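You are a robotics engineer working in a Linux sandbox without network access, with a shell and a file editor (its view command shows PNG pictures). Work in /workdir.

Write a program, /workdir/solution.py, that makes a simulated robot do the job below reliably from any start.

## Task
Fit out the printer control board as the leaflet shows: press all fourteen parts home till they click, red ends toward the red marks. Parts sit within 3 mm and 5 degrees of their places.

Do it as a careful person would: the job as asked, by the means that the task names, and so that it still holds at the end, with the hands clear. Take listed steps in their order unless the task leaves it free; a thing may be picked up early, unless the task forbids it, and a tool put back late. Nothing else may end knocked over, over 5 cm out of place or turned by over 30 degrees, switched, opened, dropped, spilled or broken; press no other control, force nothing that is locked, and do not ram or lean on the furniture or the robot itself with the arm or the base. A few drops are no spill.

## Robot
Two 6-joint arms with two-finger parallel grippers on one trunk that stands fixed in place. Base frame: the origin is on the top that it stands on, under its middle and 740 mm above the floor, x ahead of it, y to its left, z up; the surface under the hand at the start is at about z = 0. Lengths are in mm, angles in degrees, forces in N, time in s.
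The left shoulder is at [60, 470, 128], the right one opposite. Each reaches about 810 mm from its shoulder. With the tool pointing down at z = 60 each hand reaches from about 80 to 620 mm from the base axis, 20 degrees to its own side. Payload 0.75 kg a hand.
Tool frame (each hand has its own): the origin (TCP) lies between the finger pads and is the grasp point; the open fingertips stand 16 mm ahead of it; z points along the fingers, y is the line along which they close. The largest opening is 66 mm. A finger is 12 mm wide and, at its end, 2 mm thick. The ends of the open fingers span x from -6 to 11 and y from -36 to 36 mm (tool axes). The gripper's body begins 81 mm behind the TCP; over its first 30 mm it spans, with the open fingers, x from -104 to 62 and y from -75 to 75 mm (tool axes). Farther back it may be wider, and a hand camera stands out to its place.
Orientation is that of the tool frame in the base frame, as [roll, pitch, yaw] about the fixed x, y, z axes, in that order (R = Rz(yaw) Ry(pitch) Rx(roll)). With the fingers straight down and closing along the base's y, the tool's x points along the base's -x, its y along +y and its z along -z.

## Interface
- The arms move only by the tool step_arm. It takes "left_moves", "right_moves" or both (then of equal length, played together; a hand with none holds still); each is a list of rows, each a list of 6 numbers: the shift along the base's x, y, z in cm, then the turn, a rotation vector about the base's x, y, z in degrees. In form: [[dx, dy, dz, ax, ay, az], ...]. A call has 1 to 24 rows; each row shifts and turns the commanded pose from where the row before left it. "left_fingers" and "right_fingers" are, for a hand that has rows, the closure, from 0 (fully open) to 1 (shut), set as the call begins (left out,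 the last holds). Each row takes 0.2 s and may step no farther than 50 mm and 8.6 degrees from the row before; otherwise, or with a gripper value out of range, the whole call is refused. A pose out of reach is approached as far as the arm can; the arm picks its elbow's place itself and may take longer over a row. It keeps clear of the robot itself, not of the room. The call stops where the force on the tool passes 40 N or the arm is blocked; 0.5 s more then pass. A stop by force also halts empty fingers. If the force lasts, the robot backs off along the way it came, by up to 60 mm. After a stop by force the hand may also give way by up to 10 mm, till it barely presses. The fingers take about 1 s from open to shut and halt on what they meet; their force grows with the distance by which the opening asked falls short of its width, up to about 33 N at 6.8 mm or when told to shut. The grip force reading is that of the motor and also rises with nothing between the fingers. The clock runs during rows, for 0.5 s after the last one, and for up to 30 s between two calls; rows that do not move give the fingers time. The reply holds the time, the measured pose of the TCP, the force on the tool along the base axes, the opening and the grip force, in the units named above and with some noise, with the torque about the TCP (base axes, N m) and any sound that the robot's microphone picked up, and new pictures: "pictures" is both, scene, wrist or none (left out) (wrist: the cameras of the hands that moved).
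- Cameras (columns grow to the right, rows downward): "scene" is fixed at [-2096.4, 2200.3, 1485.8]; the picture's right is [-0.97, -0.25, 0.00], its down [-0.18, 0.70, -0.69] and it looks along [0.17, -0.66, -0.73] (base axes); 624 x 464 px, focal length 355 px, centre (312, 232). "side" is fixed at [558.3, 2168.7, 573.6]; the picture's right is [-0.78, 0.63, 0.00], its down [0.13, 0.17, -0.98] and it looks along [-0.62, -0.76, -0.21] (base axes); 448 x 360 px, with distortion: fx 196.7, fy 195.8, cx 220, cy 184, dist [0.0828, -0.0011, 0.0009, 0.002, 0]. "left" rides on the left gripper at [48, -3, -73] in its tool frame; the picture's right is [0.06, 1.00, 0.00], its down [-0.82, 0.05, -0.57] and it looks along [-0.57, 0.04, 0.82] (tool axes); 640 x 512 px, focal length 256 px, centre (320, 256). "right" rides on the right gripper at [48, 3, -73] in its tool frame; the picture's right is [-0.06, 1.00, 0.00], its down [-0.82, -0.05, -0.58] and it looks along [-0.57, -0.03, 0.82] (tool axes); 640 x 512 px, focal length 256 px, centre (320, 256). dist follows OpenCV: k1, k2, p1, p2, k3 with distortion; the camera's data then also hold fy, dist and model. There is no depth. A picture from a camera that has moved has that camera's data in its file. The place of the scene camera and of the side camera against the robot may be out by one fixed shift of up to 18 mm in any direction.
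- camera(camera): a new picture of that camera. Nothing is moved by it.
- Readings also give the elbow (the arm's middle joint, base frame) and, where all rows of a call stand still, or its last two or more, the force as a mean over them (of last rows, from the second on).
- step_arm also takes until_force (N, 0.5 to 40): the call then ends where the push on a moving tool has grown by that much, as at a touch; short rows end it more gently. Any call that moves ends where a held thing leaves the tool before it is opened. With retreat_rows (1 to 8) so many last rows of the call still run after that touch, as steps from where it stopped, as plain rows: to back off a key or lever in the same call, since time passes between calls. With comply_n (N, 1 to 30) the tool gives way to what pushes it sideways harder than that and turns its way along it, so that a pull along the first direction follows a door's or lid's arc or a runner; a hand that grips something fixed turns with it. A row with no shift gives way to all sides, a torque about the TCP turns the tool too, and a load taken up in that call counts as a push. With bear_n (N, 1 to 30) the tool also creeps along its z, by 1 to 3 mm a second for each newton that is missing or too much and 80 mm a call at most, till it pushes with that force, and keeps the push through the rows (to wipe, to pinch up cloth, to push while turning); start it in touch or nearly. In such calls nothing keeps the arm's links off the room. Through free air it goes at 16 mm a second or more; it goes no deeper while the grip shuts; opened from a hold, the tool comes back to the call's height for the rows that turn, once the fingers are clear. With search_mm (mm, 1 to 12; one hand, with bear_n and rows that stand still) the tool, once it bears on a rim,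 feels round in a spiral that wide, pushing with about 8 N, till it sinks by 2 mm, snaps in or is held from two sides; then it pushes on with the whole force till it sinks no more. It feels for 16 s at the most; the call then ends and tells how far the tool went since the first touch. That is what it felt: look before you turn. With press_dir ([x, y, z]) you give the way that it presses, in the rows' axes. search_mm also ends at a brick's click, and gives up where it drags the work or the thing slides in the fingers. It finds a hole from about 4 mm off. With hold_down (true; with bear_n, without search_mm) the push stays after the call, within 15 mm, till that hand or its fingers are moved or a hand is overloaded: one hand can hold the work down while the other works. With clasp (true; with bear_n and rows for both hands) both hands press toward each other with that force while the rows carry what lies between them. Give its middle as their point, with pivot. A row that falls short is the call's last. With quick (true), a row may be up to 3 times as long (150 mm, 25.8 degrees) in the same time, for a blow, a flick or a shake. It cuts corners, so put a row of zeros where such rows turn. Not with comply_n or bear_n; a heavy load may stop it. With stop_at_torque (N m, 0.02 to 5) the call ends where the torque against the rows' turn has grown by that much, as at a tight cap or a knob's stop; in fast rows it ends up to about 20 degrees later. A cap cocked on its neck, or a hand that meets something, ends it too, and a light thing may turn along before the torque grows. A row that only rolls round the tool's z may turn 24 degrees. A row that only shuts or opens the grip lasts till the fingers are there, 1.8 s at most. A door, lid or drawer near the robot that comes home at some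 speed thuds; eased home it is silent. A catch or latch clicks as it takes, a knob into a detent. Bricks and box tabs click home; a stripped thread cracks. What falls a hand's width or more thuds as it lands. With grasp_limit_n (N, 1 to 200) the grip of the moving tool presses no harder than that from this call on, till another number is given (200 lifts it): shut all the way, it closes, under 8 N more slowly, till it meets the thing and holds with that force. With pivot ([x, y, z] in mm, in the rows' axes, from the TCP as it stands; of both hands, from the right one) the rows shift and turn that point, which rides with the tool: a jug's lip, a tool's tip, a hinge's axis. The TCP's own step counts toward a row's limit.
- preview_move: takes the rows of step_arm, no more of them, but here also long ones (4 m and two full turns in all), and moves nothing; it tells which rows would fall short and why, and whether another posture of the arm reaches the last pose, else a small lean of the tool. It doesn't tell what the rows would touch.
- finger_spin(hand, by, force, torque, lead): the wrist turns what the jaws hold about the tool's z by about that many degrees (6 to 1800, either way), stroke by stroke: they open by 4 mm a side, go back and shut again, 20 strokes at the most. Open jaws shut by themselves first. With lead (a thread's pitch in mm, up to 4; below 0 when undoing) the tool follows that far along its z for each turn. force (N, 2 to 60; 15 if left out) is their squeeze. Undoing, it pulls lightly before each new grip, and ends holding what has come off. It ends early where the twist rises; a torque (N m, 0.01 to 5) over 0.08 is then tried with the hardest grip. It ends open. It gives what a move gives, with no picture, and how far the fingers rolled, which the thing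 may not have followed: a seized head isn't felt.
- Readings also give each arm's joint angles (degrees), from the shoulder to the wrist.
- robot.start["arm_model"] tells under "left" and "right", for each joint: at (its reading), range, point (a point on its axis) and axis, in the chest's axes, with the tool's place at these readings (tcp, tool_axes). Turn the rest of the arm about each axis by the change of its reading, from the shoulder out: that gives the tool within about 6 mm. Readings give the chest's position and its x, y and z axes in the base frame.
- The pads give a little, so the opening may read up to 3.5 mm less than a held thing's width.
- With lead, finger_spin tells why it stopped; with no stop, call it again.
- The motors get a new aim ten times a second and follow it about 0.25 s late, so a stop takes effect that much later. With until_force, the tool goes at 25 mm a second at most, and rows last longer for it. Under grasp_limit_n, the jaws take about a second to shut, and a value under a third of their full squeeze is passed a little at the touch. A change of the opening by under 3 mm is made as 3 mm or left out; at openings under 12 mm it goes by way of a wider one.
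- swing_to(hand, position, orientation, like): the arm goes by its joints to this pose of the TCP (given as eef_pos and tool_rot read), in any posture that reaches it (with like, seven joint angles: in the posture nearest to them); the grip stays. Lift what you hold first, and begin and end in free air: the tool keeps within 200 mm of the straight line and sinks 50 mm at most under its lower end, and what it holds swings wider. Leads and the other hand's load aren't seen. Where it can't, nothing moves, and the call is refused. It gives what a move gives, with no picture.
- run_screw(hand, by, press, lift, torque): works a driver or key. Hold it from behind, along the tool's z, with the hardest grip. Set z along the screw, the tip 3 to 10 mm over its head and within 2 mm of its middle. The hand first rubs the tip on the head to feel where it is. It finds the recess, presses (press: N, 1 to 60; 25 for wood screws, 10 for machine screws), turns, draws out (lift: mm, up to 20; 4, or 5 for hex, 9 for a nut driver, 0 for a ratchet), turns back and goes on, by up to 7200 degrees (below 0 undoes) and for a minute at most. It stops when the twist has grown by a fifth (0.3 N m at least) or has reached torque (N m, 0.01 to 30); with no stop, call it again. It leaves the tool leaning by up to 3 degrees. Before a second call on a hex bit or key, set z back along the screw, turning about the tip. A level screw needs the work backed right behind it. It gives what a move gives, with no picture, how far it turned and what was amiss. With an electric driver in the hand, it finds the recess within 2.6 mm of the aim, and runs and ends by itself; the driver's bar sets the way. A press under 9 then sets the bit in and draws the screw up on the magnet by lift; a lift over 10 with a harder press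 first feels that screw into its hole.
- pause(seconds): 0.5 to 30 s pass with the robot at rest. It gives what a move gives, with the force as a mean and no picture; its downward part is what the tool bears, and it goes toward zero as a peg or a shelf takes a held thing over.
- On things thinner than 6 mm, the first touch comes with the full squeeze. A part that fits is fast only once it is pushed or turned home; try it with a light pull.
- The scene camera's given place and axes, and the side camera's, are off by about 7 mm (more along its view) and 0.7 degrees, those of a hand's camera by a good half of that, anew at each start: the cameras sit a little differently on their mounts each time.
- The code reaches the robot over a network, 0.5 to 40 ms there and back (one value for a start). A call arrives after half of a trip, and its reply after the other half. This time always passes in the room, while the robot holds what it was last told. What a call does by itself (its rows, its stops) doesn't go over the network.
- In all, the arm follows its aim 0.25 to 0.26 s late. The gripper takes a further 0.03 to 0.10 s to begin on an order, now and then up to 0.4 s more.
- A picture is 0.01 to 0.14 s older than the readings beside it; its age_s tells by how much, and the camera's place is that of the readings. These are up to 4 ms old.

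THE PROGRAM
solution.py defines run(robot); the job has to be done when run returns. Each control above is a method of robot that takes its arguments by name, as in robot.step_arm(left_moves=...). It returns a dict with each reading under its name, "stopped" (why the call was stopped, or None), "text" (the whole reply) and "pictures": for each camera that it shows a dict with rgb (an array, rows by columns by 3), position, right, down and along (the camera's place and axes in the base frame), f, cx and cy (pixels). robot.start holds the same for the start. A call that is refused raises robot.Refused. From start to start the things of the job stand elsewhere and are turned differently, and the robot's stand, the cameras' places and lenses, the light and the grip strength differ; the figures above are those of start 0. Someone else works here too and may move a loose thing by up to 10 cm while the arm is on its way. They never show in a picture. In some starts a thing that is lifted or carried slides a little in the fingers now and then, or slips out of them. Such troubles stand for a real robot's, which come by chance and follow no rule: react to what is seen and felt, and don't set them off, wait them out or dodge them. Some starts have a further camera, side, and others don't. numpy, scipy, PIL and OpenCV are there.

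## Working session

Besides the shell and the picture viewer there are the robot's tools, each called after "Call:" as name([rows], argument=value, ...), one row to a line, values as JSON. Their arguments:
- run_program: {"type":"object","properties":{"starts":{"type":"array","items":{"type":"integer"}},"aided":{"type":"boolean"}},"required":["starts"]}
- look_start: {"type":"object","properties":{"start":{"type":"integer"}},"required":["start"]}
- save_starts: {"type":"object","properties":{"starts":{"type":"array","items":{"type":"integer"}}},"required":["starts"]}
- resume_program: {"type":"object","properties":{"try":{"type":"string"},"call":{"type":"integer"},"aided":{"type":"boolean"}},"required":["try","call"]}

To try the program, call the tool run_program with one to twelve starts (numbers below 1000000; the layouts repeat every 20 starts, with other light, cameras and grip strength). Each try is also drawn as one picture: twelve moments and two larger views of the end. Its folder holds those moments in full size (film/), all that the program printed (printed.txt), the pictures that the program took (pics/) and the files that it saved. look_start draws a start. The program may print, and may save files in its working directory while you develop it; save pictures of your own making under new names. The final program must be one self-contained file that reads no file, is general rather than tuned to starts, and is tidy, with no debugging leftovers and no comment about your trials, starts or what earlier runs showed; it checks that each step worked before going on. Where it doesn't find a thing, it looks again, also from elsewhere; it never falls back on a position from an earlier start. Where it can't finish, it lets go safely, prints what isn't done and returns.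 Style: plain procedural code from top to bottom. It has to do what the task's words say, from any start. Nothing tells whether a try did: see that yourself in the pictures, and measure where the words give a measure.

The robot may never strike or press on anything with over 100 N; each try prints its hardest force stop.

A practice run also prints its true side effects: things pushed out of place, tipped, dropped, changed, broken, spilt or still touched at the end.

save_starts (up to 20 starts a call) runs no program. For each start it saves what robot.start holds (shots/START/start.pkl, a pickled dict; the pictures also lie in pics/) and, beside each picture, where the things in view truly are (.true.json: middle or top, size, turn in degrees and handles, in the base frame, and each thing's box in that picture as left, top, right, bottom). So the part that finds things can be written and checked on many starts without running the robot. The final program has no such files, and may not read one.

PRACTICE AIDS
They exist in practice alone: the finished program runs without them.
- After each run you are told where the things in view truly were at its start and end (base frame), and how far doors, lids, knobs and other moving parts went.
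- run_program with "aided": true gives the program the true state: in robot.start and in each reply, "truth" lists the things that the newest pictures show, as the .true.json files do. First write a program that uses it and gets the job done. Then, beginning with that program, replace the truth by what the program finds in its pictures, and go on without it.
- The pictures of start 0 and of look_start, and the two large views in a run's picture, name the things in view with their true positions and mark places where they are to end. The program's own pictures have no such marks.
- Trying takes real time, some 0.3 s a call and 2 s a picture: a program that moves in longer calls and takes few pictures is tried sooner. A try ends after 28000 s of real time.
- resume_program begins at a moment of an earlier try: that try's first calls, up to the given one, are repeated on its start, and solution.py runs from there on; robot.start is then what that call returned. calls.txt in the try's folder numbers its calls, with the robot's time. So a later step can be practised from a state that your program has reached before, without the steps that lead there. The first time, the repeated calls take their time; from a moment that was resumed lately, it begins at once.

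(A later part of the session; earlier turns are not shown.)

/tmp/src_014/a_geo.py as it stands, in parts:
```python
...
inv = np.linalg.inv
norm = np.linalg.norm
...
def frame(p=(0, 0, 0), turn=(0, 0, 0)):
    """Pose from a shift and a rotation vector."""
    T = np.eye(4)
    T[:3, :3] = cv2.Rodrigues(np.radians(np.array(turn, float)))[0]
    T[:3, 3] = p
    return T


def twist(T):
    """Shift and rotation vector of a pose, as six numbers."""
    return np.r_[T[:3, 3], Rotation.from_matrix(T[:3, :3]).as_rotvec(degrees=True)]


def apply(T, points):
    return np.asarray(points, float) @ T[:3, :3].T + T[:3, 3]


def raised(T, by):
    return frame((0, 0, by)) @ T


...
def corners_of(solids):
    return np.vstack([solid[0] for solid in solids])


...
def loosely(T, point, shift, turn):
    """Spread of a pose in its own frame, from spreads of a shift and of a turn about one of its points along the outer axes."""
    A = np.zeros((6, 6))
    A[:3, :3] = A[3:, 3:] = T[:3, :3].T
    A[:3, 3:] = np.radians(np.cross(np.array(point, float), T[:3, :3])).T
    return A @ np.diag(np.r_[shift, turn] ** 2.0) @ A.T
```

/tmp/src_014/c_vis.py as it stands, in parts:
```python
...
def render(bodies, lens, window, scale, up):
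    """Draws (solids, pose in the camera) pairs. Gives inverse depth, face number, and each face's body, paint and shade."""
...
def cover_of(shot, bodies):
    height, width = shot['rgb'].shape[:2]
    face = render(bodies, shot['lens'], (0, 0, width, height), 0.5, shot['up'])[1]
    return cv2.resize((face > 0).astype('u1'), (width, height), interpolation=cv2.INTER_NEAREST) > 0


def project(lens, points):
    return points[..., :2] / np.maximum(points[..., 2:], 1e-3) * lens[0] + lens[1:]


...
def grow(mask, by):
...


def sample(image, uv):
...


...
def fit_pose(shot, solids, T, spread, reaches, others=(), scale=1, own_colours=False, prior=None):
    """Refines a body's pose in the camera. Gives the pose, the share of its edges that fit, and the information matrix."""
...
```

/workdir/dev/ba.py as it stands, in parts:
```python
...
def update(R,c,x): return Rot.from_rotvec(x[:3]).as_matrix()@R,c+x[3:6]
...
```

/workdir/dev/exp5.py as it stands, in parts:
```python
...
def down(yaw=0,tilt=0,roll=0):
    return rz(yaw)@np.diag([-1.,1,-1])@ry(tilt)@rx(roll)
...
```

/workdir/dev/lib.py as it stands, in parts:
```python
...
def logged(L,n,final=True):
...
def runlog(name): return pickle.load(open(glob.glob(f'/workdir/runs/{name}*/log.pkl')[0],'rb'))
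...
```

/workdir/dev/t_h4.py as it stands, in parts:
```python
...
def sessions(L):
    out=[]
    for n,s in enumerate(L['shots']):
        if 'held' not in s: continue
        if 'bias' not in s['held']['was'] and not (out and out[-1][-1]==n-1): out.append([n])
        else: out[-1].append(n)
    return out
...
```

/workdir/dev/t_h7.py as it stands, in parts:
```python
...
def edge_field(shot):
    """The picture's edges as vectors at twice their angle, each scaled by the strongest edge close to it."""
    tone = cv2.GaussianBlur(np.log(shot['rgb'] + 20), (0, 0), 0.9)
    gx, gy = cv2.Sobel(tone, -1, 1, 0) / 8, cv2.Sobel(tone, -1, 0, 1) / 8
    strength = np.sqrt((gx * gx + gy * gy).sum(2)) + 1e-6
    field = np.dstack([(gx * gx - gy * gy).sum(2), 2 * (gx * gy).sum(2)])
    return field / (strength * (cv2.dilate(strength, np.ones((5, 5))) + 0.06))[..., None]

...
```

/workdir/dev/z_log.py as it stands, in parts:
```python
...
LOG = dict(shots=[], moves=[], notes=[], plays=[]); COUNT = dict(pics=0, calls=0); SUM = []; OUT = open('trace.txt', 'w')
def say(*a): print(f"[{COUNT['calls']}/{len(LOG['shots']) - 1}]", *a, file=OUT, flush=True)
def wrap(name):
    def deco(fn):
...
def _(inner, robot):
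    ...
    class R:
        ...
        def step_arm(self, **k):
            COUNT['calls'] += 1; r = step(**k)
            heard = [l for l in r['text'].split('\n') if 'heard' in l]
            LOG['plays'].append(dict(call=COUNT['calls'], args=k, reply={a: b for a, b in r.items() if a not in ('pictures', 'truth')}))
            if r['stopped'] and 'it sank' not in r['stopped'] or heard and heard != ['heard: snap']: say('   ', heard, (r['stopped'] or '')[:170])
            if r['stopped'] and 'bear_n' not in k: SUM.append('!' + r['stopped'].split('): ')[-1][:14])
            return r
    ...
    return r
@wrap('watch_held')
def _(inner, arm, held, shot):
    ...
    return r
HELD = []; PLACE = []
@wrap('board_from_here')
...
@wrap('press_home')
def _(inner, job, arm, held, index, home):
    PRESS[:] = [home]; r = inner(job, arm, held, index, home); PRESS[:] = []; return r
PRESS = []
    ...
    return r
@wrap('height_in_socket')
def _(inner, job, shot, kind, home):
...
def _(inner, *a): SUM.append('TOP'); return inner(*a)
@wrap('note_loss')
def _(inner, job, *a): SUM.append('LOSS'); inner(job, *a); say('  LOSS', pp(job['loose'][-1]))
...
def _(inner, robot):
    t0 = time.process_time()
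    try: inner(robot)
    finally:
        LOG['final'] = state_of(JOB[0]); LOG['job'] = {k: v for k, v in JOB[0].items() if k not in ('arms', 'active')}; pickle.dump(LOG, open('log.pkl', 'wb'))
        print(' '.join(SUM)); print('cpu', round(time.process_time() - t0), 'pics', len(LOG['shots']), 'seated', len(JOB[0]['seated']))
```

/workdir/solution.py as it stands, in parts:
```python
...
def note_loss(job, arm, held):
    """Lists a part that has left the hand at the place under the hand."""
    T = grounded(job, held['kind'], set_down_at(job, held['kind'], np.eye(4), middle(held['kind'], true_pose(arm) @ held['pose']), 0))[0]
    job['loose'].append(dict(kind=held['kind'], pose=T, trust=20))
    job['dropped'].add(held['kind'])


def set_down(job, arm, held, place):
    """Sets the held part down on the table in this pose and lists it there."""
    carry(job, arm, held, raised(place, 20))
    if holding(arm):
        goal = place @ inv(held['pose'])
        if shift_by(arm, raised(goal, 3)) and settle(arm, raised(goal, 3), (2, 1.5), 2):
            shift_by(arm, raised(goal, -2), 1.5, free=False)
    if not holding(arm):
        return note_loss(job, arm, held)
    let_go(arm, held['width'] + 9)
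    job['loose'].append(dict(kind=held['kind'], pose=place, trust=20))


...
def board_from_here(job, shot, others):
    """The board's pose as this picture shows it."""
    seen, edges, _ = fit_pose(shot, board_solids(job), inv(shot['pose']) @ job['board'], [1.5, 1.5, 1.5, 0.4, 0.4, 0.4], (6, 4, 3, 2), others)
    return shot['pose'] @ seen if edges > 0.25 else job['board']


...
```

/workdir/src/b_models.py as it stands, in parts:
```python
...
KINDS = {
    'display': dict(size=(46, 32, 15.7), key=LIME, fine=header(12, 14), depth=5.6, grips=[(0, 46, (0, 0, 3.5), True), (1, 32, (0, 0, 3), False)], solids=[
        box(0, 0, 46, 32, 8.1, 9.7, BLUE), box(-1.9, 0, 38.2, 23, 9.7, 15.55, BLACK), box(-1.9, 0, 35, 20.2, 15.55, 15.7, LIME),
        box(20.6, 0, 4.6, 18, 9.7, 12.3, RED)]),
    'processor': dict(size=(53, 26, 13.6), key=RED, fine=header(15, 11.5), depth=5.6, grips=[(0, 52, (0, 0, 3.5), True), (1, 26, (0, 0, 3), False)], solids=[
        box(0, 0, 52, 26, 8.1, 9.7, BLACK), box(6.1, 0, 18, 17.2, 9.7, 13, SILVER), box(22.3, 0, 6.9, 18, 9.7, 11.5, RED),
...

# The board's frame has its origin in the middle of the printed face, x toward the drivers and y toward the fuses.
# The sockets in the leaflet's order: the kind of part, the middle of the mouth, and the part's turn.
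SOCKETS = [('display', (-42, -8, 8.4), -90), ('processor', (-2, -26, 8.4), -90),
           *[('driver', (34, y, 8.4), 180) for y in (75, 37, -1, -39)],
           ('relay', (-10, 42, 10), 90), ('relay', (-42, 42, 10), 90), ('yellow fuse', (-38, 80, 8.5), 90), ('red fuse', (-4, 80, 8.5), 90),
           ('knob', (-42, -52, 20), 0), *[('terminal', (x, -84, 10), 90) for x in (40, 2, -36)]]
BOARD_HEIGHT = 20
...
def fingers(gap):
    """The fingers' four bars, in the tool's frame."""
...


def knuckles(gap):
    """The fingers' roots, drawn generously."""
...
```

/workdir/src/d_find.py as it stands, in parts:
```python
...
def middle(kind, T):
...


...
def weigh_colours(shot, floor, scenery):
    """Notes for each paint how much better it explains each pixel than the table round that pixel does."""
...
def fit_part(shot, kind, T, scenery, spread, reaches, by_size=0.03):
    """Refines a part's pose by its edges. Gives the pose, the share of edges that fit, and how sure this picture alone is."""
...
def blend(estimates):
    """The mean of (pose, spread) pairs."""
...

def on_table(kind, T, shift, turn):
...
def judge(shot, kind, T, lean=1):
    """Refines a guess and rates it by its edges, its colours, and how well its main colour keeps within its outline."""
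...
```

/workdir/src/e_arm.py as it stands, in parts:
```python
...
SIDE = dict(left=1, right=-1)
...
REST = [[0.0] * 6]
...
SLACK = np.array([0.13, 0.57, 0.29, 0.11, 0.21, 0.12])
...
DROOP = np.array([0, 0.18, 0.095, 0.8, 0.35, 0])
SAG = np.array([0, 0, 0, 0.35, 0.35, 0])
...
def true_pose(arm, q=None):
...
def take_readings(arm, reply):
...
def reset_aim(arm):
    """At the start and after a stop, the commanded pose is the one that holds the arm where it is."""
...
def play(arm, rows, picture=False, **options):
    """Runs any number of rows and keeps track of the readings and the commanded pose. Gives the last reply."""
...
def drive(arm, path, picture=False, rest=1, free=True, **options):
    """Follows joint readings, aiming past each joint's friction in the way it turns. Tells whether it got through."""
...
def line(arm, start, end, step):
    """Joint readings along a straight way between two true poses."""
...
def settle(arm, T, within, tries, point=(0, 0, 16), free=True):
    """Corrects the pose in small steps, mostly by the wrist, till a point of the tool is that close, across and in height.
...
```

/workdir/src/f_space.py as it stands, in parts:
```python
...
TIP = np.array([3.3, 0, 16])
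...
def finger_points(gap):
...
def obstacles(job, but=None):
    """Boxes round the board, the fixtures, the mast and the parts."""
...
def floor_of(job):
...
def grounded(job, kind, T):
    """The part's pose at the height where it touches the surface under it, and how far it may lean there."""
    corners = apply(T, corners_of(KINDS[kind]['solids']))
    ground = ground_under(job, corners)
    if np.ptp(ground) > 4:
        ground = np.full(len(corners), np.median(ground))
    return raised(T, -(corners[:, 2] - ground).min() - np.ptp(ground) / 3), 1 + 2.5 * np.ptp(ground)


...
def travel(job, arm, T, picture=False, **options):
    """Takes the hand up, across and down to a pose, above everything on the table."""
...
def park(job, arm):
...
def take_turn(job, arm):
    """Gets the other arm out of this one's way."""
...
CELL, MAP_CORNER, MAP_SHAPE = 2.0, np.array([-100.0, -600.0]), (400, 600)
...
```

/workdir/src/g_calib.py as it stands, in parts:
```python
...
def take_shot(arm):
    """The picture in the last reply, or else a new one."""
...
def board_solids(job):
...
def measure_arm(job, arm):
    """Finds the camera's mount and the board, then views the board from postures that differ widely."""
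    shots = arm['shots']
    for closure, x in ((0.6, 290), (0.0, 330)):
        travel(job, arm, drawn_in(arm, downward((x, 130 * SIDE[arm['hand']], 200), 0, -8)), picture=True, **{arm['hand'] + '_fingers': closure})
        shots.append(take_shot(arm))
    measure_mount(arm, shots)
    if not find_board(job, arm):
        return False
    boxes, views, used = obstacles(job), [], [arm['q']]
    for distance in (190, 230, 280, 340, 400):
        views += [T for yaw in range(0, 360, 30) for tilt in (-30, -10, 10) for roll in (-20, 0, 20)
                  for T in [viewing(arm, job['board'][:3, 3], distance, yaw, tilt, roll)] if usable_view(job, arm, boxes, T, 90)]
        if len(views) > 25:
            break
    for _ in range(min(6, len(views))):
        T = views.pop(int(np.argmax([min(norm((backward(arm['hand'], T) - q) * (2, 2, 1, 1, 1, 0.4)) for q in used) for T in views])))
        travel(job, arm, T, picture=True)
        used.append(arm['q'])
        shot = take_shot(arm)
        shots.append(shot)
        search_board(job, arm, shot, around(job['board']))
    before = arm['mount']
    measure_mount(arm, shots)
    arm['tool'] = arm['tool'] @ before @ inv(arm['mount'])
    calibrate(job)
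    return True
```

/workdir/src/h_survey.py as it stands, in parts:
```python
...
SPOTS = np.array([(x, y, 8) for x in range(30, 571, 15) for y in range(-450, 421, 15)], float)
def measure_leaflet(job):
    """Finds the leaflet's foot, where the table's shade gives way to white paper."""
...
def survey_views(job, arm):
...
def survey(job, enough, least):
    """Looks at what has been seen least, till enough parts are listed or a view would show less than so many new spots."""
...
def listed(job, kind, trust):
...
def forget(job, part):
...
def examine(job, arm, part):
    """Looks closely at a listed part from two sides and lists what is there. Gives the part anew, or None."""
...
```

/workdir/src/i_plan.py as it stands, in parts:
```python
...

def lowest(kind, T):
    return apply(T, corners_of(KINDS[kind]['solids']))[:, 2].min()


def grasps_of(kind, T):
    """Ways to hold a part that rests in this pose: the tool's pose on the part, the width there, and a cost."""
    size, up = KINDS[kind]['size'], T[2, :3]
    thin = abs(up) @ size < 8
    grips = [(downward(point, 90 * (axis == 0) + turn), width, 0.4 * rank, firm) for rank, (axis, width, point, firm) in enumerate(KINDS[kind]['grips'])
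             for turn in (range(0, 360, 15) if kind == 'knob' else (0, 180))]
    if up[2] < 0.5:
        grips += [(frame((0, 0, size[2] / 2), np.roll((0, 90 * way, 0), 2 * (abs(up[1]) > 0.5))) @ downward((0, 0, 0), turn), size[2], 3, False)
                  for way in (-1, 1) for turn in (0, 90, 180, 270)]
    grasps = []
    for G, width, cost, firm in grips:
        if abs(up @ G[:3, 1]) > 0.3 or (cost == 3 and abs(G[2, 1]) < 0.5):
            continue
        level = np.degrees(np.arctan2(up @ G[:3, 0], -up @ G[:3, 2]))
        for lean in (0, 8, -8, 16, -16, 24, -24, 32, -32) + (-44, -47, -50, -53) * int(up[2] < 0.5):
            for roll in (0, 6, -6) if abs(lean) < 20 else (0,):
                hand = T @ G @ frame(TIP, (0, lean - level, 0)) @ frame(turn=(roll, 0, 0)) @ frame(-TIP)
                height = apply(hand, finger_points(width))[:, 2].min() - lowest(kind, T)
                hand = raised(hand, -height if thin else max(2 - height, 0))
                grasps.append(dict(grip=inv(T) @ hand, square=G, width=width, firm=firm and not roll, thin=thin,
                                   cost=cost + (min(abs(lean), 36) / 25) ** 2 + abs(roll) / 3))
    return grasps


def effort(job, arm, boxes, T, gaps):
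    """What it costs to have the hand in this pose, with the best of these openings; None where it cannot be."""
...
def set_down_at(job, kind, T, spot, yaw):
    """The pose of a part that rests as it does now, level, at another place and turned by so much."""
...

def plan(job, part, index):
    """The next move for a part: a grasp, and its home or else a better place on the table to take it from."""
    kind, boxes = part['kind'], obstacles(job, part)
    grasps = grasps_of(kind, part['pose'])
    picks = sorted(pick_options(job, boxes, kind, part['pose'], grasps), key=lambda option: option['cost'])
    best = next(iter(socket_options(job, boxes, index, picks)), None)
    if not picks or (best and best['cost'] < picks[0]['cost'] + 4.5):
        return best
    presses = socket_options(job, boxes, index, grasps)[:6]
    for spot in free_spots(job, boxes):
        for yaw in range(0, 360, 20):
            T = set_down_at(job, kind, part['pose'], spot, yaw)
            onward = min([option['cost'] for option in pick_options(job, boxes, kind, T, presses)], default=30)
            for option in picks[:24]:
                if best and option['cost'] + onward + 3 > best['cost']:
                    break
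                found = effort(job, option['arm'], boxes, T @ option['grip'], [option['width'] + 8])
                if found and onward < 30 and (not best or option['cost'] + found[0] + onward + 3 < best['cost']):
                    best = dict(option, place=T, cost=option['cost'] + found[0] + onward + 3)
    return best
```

View /tmp/a.png

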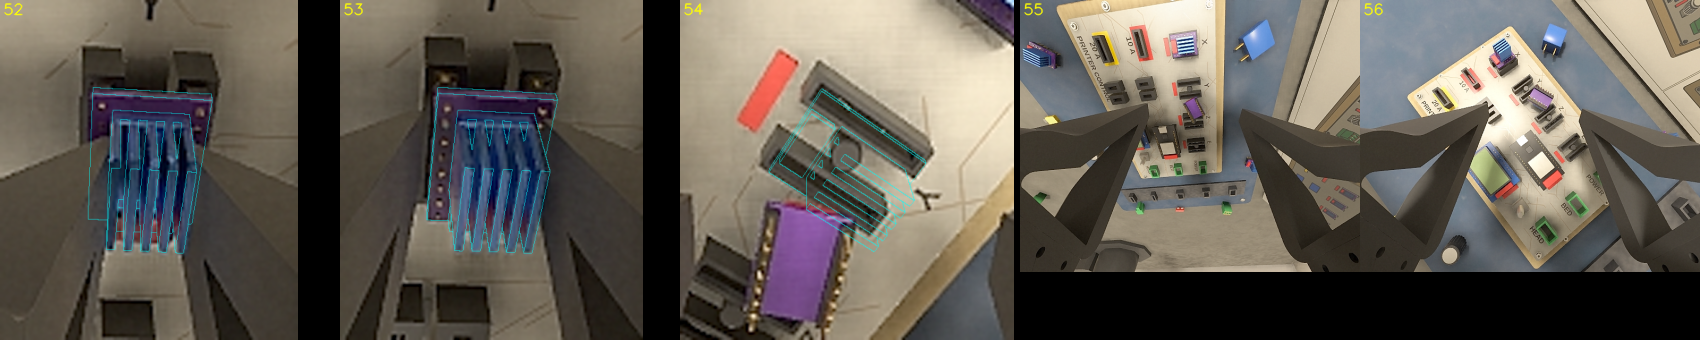

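```bash
cd /workdir; cp -r src /tmp/src_015; python3 - <<'EOF'
import re
def sub(path,a,b,n=1):
    s=open(path).read(); assert s.count(a)>=1,(path,a); open(path,'w').write(s.replace(a,b) if n==0 else s.replace(a,b,n))
sub('src/b_models.py','''# The board's frame has''','''

def outline_of(kind, T):
    return apply(T, corners_of(KINDS[kind]['solids'] + KINDS[kind]['fine']))


# The board's frame has''')
sub('src/b_models.py',"]])}\n\n\n\ndef outline_of","]])}\n\n\ndef outline_of") if "]])}\n\n\n\ndef outline_of" in open('src/b_models.py').read() else None
sub('src/f_space.py',"    corners = apply(T, corners_of(KINDS[kind]['solids']))\n    ground","    corners = outline_of(kind, T)\n    ground")
sub('src/i_plan.py','''def lowest(kind, T):
    return apply(T, corners_of(KINDS[kind]['solids']))[:, 2].min()


''','')
sub('src/i_plan.py',"""                height = apply(hand, finger_points(width))[:, 2].min() - lowest(kind, T)
                hand = raised(hand, -height if thin else max(2 - height, 0))""",
"""                if kind == 'driver':
                    hand = frame(T[:3, 2] * abs(lean) / 12) @ hand
                height = apply(hand, finger_points(width))[:, 2].min() - bottom
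                hand = raised(hand, -height if thin else max(2 - height, 0))""")
sub('src/i_plan.py',"    thin = abs(up) @ size < 8\n","    thin, bottom = abs(up) @ size < 8, outline_of(kind, T)[:, 2].min()\n")
sub('src/i_plan.py','''def plan(job, part, index):
    """The next move for a part: a grasp, and its home or else a better place on the table to take it from."""
    kind, boxes = part['kind'], obstacles(job, part)
    grasps = grasps_of(kind, part['pose'])
''','''def plan(job, part, index, variety):
    """The next move for a part: a grasp, and its home or else a better place on the table to take it from."""
    kind, boxes = part['kind'], obstacles(job, part)
    grasps = [dict(grasp, cost=grasp['cost'] + variety * job['chance'].uniform(0, 0.6)) for grasp in grasps_of(kind, part['pose'])]
''')
EOF
cat > src/j_hand.py <<'EOF'


# Watching a held part.

TURNS = np.r_[-40:-10:5, -10:11:2, 15:41:5]
SLIDES = np.array([(0.27 * a - 0.45 * b, 0, 0.135 * a + 0.89 * b) for a in range(-30, 31) for b in range(-8, 9)])


def edge_field(shot):
    """The picture's edges as vectors at twice their angle, each scaled by the strongest edge close to it."""
    tone = cv2.GaussianBlur(np.log(shot['rgb'] + 20), (0, 0), 0.9)
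    gx, gy = cv2.Sobel(tone, -1, 1, 0) / 8, cv2.Sobel(tone, -1, 0, 1) / 8
    strength = np.sqrt((gx * gx + gy * gy).sum(2)) + 1e-6
    field = np.dstack([(gx * gx - gy * gy).sum(2), 2 * (gx * gy).sum(2)])
    return field / (strength * (cv2.dilate(strength, np.ones((5, 5))) + 0.06))[..., None]


def marks_on(shot, solids, T, scenery):
    """Points on a body that the picture shows, in the body's frame, and the edge field there."""
    own, front = (render(bodies, shot['lens'], (0, 0, *shot['hidden'].shape[::-1]), 1, shot['up'])[0] for bodies in ([(solids, T)], scenery))
    own = np.where(own > 0, own, cv2.dilate(own, np.ones((5, 5))))
    v, u = np.random.default_rng(0).permutation(np.argwhere(own > cv2.dilate(front, np.ones((5, 5)))))[:1200].T
    rays = np.c_[(np.c_[u, v] + 0.5 - shot['lens'][1:]) / shot['lens'][0], np.ones(len(u))]
    return apply(inv(T), rays / own[v, u][:, None]), edge_field(shot)[v, u]


def slide_since(arm, held, shot):
    """How the part has moved between the pads since its marks were taken: the motion, its turn, and how well the marks match."""
    (points, vectors), field, C = held['marks'], edge_field(shot), inv(arm['mount'])
    turned = [frame(TIP, (0, turn, 0)) @ frame(-TIP) for turn in TURNS]
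    matches = []
    for T in turned:
        places = (apply(C @ T @ held['pose'], points) + (SLIDES @ C[:3, :3].T)[:, None]).astype('f')
        seen = sample(field, project(shot['lens'], places) - 0.5).reshape(len(SLIDES), -1)
        matches.append(seen @ vectors.ravel() / (norm(seen, axis=1) * norm(vectors) + 1))
    lengths = norm(SLIDES, axis=1)
    doubts = 0.008 * lengths + 0.025 * (lengths > 0.4) + (0.004 * abs(TURNS) + 0.02 * (TURNS != 0))[:, None]
    i, j = np.unravel_index(np.argmax(matches - doubts), doubts.shape)
    return frame(SLIDES[j]) @ turned[i], TURNS[i], matches[i][j]


def watch_held(job, arm, held, shot):
    """Follows the held part's pose in the hand, and notes how well it fits and whether it has turned there."""
    kind, tool, C = held['kind'], true_pose(arm, shot['q']), inv(arm['mount'])
    if len(held['marks'][0]) > 600:
        motion, turn, match = slide_since(arm, held, shot)
        if match > 0.4:
            held.update(pose=motion @ held['pose'], turned=held['turned'] or abs(turn) > 3)
        else:
            held['fit'] = 0
    scenery = [(fingers(shot['gap'] + 0.8), C)] + [(KINDS[part['kind']]['solids'], inv(shot['pose']) @ part['pose']) for part in job['loose']]
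    bare = dict(shot, hidden=grow(cover_of(shot, [(knuckles(shot['gap']), C)]), 3))
    if kind == 'relay':
        bare['rgb'] = cv2.morphologyEx(shot['rgb'], cv2.MORPH_OPEN, np.ones((5, 5)))
    spread = loosely(held['pose'], apply(inv(held['pose']), TIP), (0.8, 0.4, 0.6), (0.6, 0.3, 0.6))
    T, edges, _ = fit_part(bare, kind, tool @ held['pose'], scenery, spread, (4, 3, 2))
    if edges > max(held['fit'], 0.44):
        held.update(pose=inv(tool) @ T, fit=edges)
    held['marks'] = marks_on(shot, KINDS[kind]['solids'], C @ held['pose'], scenery)


# Taking, carrying and setting down.

def opening(arm, gap):
    return {arm['hand'] + '_fingers': float(np.clip(1 - gap / 66, 0, 1))}


def shift_by(arm, T, step=4, **options):
    return drive(arm, line(arm, true_pose(arm), T, step), **options)


def let_go(arm, gap):
    play(arm, REST * 2, **opening(arm, gap))
    shift_by(arm, raised(true_pose(arm), 28), 6, picture=True, rest=3)


def holding(arm, held):
    return abs(arm['gap'] - held['width'] + 1.5) < 2.3


def pick(job, part, option, trusting):
    """Takes hold of a part. Gives what is held, or None."""
    arm, kind, T = option['arm'], part['kind'], part['pose']
    take_turn(job, arm)
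    above = outline_of(kind, T)[:, 2].max() + 9 - apply(T @ option['grip'], finger_points(option['gap']))[:, 2].min()
    if not travel(job, arm, raised(T @ option['grip'], above), picture=True, **opening(arm, option['gap'])):
        return None
    shot, lean = take_shot(arm), grounded(job, kind, T)[1]
    view = judge(weigh_colours(shot, floor_of(job), [(board_solids(job), inv(shot['pose']) @ job['board'])]), kind, T, lean)
    if view and view['rating'] > 4.5:
        T = blend([(T, on_table(kind, T, (1, 1, 0.6), (1, 1, 2))), (view['pose'], view['doubt'])])
    elif not trusting:
        return None
    goal = T @ option['grip']
    hover = raised(goal, 2.5 * option['thin'])
    if (settle(arm, raised(goal, above), (1.5, 4), 3) and shift_by(arm, hover) and settle(arm, hover, (1.1, 1.2), 3, TIP)
            and (not option['thin'] or shift_by(arm, raised(goal, -2), 1.5, free=False))):
        play(arm, REST * 2, picture=True, **opening(arm, 0))
        pose, G = inv(true_pose(arm)) @ T, option['square']
        at = apply(pose @ G, TIP)
        square = Rotation.align_vectors([(0, 1, 0)], [(pose @ G)[:3, 1]])[0].as_rotvec(degrees=True)
        held = dict(kind=kind, width=option['width'], pose=frame(at * (1, 0, 1), square) @ frame(-at) @ pose, marks=[[]], fit=0, turned=False)
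        if holding(arm, held):
            forget(job, part)
            watch_held(job, arm, held, take_shot(arm))
            return held
    let_go(arm, option['gap'])
    return None


def carry(job, arm, held, place):
    """Takes the held part to a pose and looks at it there. Gives the picture, or None where it did not get there in the grip."""
    for _ in range(3):
        arrived = travel(job, arm, place @ inv(held['pose']), picture=True)
        if not holding(arm, held):
            return None
        if arrived:
            shot = take_shot(arm)
            watch_held(job, arm, held, shot)
            return shot
    return None


def note_loss(job, arm, held):
    """Lists a part that has left the hand at the place under the hand."""
    T = grounded(job, held['kind'], set_down_at(job, held['kind'], np.eye(4), middle(held['kind'], true_pose(arm) @ held['pose']), 0))[0]
    job['loose'].append(dict(kind=held['kind'], pose=T, trust=20))
    job['dropped'].add(held['kind'])


def set_down(job, arm, held, place):
    """Sets the held part down on the table in this pose and lists it there."""
    carry(job, arm, held, raised(place, 20))
    if arm['gap'] > 2.5:
        goal = place @ inv(held['pose'])
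        if shift_by(arm, raised(goal, 3)) and settle(arm, raised(goal, 3), (2, 1.5), 2):
            shift_by(arm, raised(goal, -2), 1.5, free=False)
    if arm['gap'] <= 2.5:
        return note_loss(job, arm, held)
    let_go(arm, arm['gap'] + 10)
    job['loose'].append(dict(kind=held['kind'], pose=place, trust=20))


# Pressing parts home.

def board_from_here(job, shot, others):
    """The board's pose as this picture shows it."""
    seen, edges, _ = fit_pose(shot, board_solids(job), inv(shot['pose']) @ job['board'], [1.5, 1.5, 1.5, 0.4, 0.4, 0.4], (6, 4, 3, 2), others)
    return shot['pose'] @ seen if edges > 0.25 else job['board']


def bear_down(arm, force, search):
    """Feels for the socket and pushes. Where the push is still on after that, a stop at the lightest touch takes it off."""
    stopped = play(arm, REST * 2, bear_n=force, press_dir=[0, 0, -1], search_mm=search)['stopped']
    for _ in range(3):
        stopped = stopped or play(arm, [[0, 0, -0.15, 0, 0, 0]] * 10, until_force=0.5)['stopped']


def lower_into(arm, held, place):
    """Brings the pins down on the mouth of the socket, keeping them over it. Tells whether it moved without a stop."""
    goal, depth, pins = place @ inv(held['pose']), KINDS[held['kind']]['depth'], held['pose'][:3, 3]
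    return (shift_by(arm, raised(goal, depth + 3), 2) and settle(arm, raised(goal, depth + 3), (0.5, 1.5), 5, pins)
            and shift_by(arm, raised(goal, depth - 2.5), 1.5, free=False) and settle(arm, raised(goal, depth - 2.5), (0.6, 30), 2, pins, False))


def in_socket(arm, held, place):
    off = twist(inv(place) @ true_pose(arm) @ held['pose'])
    return off[2] < KINDS[held['kind']]['depth'] - 2.5 and norm(off[:2]) < 3 and norm(off[3:]) < 9


def press_again(arm, held, place):
    """Lets a part straighten in its socket, takes a new grip on it there and pushes harder."""
    play(arm, REST * 2, **opening(arm, held['width'] + 5))
    settle(arm, raised(place, 1) @ inv(held['pose']), (0.7, 1), 3, TIP)
    play(arm, REST * 2, **opening(arm, 0))
    if holding(arm, held):
        bear_down(arm, 29, 1)


def press_home(job, arm, held, home, trusting):
    """Brings the held part over its socket and presses it in. Tells whether it clicked."""
    kind, clicks = held['kind'], arm['clicks']
    for attempt in range(4):
        shot = carry(job, arm, held, raised(job['board'] @ home, KINDS[kind]['depth'] + 9))
        if not shot or ((held['turned'] or not held['fit']) and not trusting):
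            return False
        place = board_from_here(job, shot, [(KINDS[kind]['solids'], inv(arm['mount']) @ held['pose'])]) @ home
        if not effort(job, arm, obstacles(job), place @ inv(held['pose']), [held['width'] + 2]):
            return False
        if lower_into(arm, held, place):
            bear_down(arm, 24, (3, 2, 3, 4)[attempt])
        for _ in range(2):
            if arm['clicks'] == clicks and holding(arm, held) and in_socket(arm, held, place):
                press_again(arm, held, place)
        if arm['clicks'] > clicks:
            let_go(arm, held['width'] + 6)
            return True
    return False
EOF
cat > src/y_run.py <<'EOF'


# The job.

def new_job(robot):
    arms = []
    for hand in SIDE:
        arm = dict(hand=hand, robot=robot, both=arms, zero=np.zeros(6), sag=SAG, tool=np.eye(4), shots=[], views=[],
                   clicks=0, slack=SLACK, droop=DROOP, doubt=np.diag(np.r_[np.zeros(6), 0.15 * SLACK, 0.15 * DROOP] ** 2))
        take_readings(arm, robot.start)
        reset_aim(arm)
        picture = robot.start['pictures'][hand]
        camera = frame(picture['position'])
        camera[:3, :3] = Rotation.from_matrix(np.array([picture['right'], picture['down'], picture['along']]).T).as_matrix()
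        arm['mount'] = inv(arm['read']) @ camera
        arms.append(arm)
    return dict(arms=arms, active=None, board=frame((330, 0, BOARD_HEIGHT)), sights=[], seated={}, loose=[], dropped=set(), leaflet=155.0,
                looked=np.zeros(len(SPOTS)), plain=np.zeros(MAP_SHAPE, bool), free=np.zeros(MAP_SHAPE, 'f'), chance=np.random.default_rng(0))


def place_part(job, index):
    """Finds a part for a socket and brings it home, setting it down for a new grip where that is needed."""
    kind = SOCKETS[index][0]
    for attempt in range(12):
        survey(job, lambda: listed(job, kind, 8), 15)
        survey(job, lambda: listed(job, kind, 0), 2)
        if not listed(job, kind, 0):
            return False
        part = max(listed(job, kind, 0), key=lambda part: part['trust'])
        place = middle(kind, part['pose'])
        option = plan(job, part, index, 0)
        part = examine(job, option['arm'] if option else job['arms'][int(place[1] < 0)], part)
        if not part:
            job['looked'][norm(SPOTS - place, axis=1) < 120] = 0
            continue
        option = plan(job, part, index, max(attempt - 1, 0))
        held = option and pick(job, part, option, attempt > 3)
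        if not held:
            continue
        if 'home' in option and press_home(job, option['arm'], held, option['home'], attempt > 4):
            job['seated'][index] = kind, option['home']
            return True
        set_down(job, option['arm'], held, option.get('place', part['pose']))
    return False


def run(robot):
    job = new_job(robot)
    for arm in job['arms']:
        take_turn(job, arm)
        measure_arm(job, arm)
    measure_leaflet(job)
    for arm in job['arms']:
        arm['views'] = survey_views(job, arm)
    survey(job, lambda: False, 60)
    for index in range(len(SOCKETS)):
        place_part(job, index)
    for arm in job['arms']:
        park(job, arm)
EOF
grep -n "free" src/e_arm.py
```

```text
151:def drive(arm, path, picture=False, rest=1, free=True, **options):
168:    if free and known.any():
191:def settle(arm, T, within, tries, point=(0, 0, 16), free=True):
203:        for free in ((3, 4, 5), (0, 4, 5), (0, 1, 4, 5), (0, 1, 3, 4, 5), (0, 1, 2, 3, 4, 5)):
204:            A = (J * scale[:, None])[:, free]
206:            cost = norm(A @ step - miss * scale) + 0.5 * (1 in free) + 0.3 * (2 in free) + 0.1 * (0 in free)
208:                best = cost, np.bincount(free, step, 6)
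209:        if not drive(arm, [arm['q'] + best[1]], free=free):
```

```bash
cd /workdir; python3 - <<'EOF'
def sub(path,a,b):
    s=open(path).read(); assert s.count(a)>=1,(path,a); open(path,'w').write(s.replace(a,b,1))
sub('src/e_arm.py',"""        for free in ((3, 4, 5), (0, 4, 5), (0, 1, 4, 5), (0, 1, 3, 4, 5), (0, 1, 2, 3, 4, 5)):
            A = (J * scale[:, None])[:, free]""","""        for joints in ((3, 4, 5), (0, 4, 5), (0, 1, 4, 5), (0, 1, 3, 4, 5), (0, 1, 2, 3, 4, 5)):
            A = (J * scale[:, None])[:, joints]""")
sub('src/e_arm.py',"0.5 * (1 in free) + 0.3 * (2 in free) + 0.1 * (0 in free)","0.5 * (1 in joints) + 0.3 * (2 in joints) + 0.1 * (0 in joints)")
sub('src/e_arm.py',"np.bincount(free, step, 6)","np.bincount(joints, step, 6)")
s=open('dev/z_log.py').read()
a=s.index("@wrap('watch_held')"); b=s.index("HELD = []")
s=s[:a]+'''@wrap('slide_since')
def _(inner, *a):
    r = inner(*a); SLIDE[:] = [r]; return r
SLIDE = []
@wrap('watch_held')
def _(inner, job, arm, held, shot):
    before = dict(held, marks=None); SLIDE[:] = []; inner(job, arm, held, shot); LOG['shots'][-1]['held'] = dict(held, marks=None, before=before['pose'], was=before, first=held is not (HELD or [0])[0])
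    d = twist(frame(-TIP) @ held['pose'] @ inv(before['pose']) @ frame(TIP))[[0, 2, 4]]; slid = norm(d[:2]) > 1.8 and SLIDE
    say('  held', f"fit {held['fit']:.2f}", SLIDE and f"match {SLIDE[0][2]:.2f} turn {SLIDE[0][1]}", d, 'SLID' if slid else '', 'TURNED' if held['turned'] else '', 'tip', apply(inv(held['pose']), TIP), 'gap', arm['gap'])
    if slid: SUM.append(f'slid{norm(d[:2]):.0f}')
    if SLIDE and (held['turned'] or not held['fit']): SUM.append('turned' if held['turned'] else 'unfit')
    HELD[:] = [held]
'''+s[b:]
s=s.replace("def _(inner, job, arm, held, index, home):\n    PRESS[:] = [home]; r = inner(job, arm, held, index, home); PRESS[:] = []; return r","def _(inner, job, arm, held, home, *a):\n    PRESS[:] = [home]; r = inner(job, arm, held, home, *a); PRESS[:] = []\n    if not r: SUM.append('back'); say('  BACK')\n    return r")
a=s.index("@wrap('height_in_socket')"); b=s.index("@wrap('note_loss')")
s=s[:a]+"@wrap('press_again')\ndef _(inner, *a): SUM.append('again'); return inner(*a)\n"+s[b:]
s=s.replace("if r['stopped'] and 'bear_n' not in k:","if r['stopped'] and 'bear_n' not in k and 'until_force' not in k:")
s=s.replace("print(' '.join(SUM))","print(' '.join(x for i, x in enumerate(SUM) if x[0] != '|' or i + 1 < len(SUM) and SUM[i + 1][0] != '|'))")
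open('dev/z_log.py','w').write(s)
sub('dev/t_h4.py',"if 'bias' not in s['held']['was'] and not (out and out[-1][-1]==n-1)","if s['held']['first']")
EOF
./mk dev/z_log.py; ./py - <<'EOF'
from lib import *
L=runlog('015_start20')
for n0,n1 in ((181,182),(117,118),(31,32)):
    h=L['shots'][n0]['held']; held=dict(kind=h['kind'],width=h['width'],pose=h['before'],marks=[[]],fit=0,turned=False)
    for n in (n0,n1):
        arm,s=logged(L,n,False); t=time.time(); job=dict(loose=[p for p in L['shots'][n1]['state']['loose']]); watch_held(job,arm,held,s); print(n,held['fit'],held['turned'],len(held['marks'][0]),middle(h['kind'],held['pose']),time.time()-t)
EOF
```

```text
1678 solution.py
181 0.6148821115493774 False 1200 [ 4.08 -0.01 17.12] 0.056632280349731445
182 0.6148821115493774 False 1200 [ 3.9  -0.01 21.49] 1.071258306503296
117 0.4960547983646393 False 914 [ 2.13 -0.22 18.88] 0.04378867149353027
118 0.5590223670005798 False 1200 [ 2.53 -0.42 19.08] 0.769179105758667
31 0 False 1200 [ 2.03  0.   16.  ] 0.06573653221130371
32 0.7460232973098755 False 1200 [ 2.54  0.05 14.76] 1.0650591850280762
```

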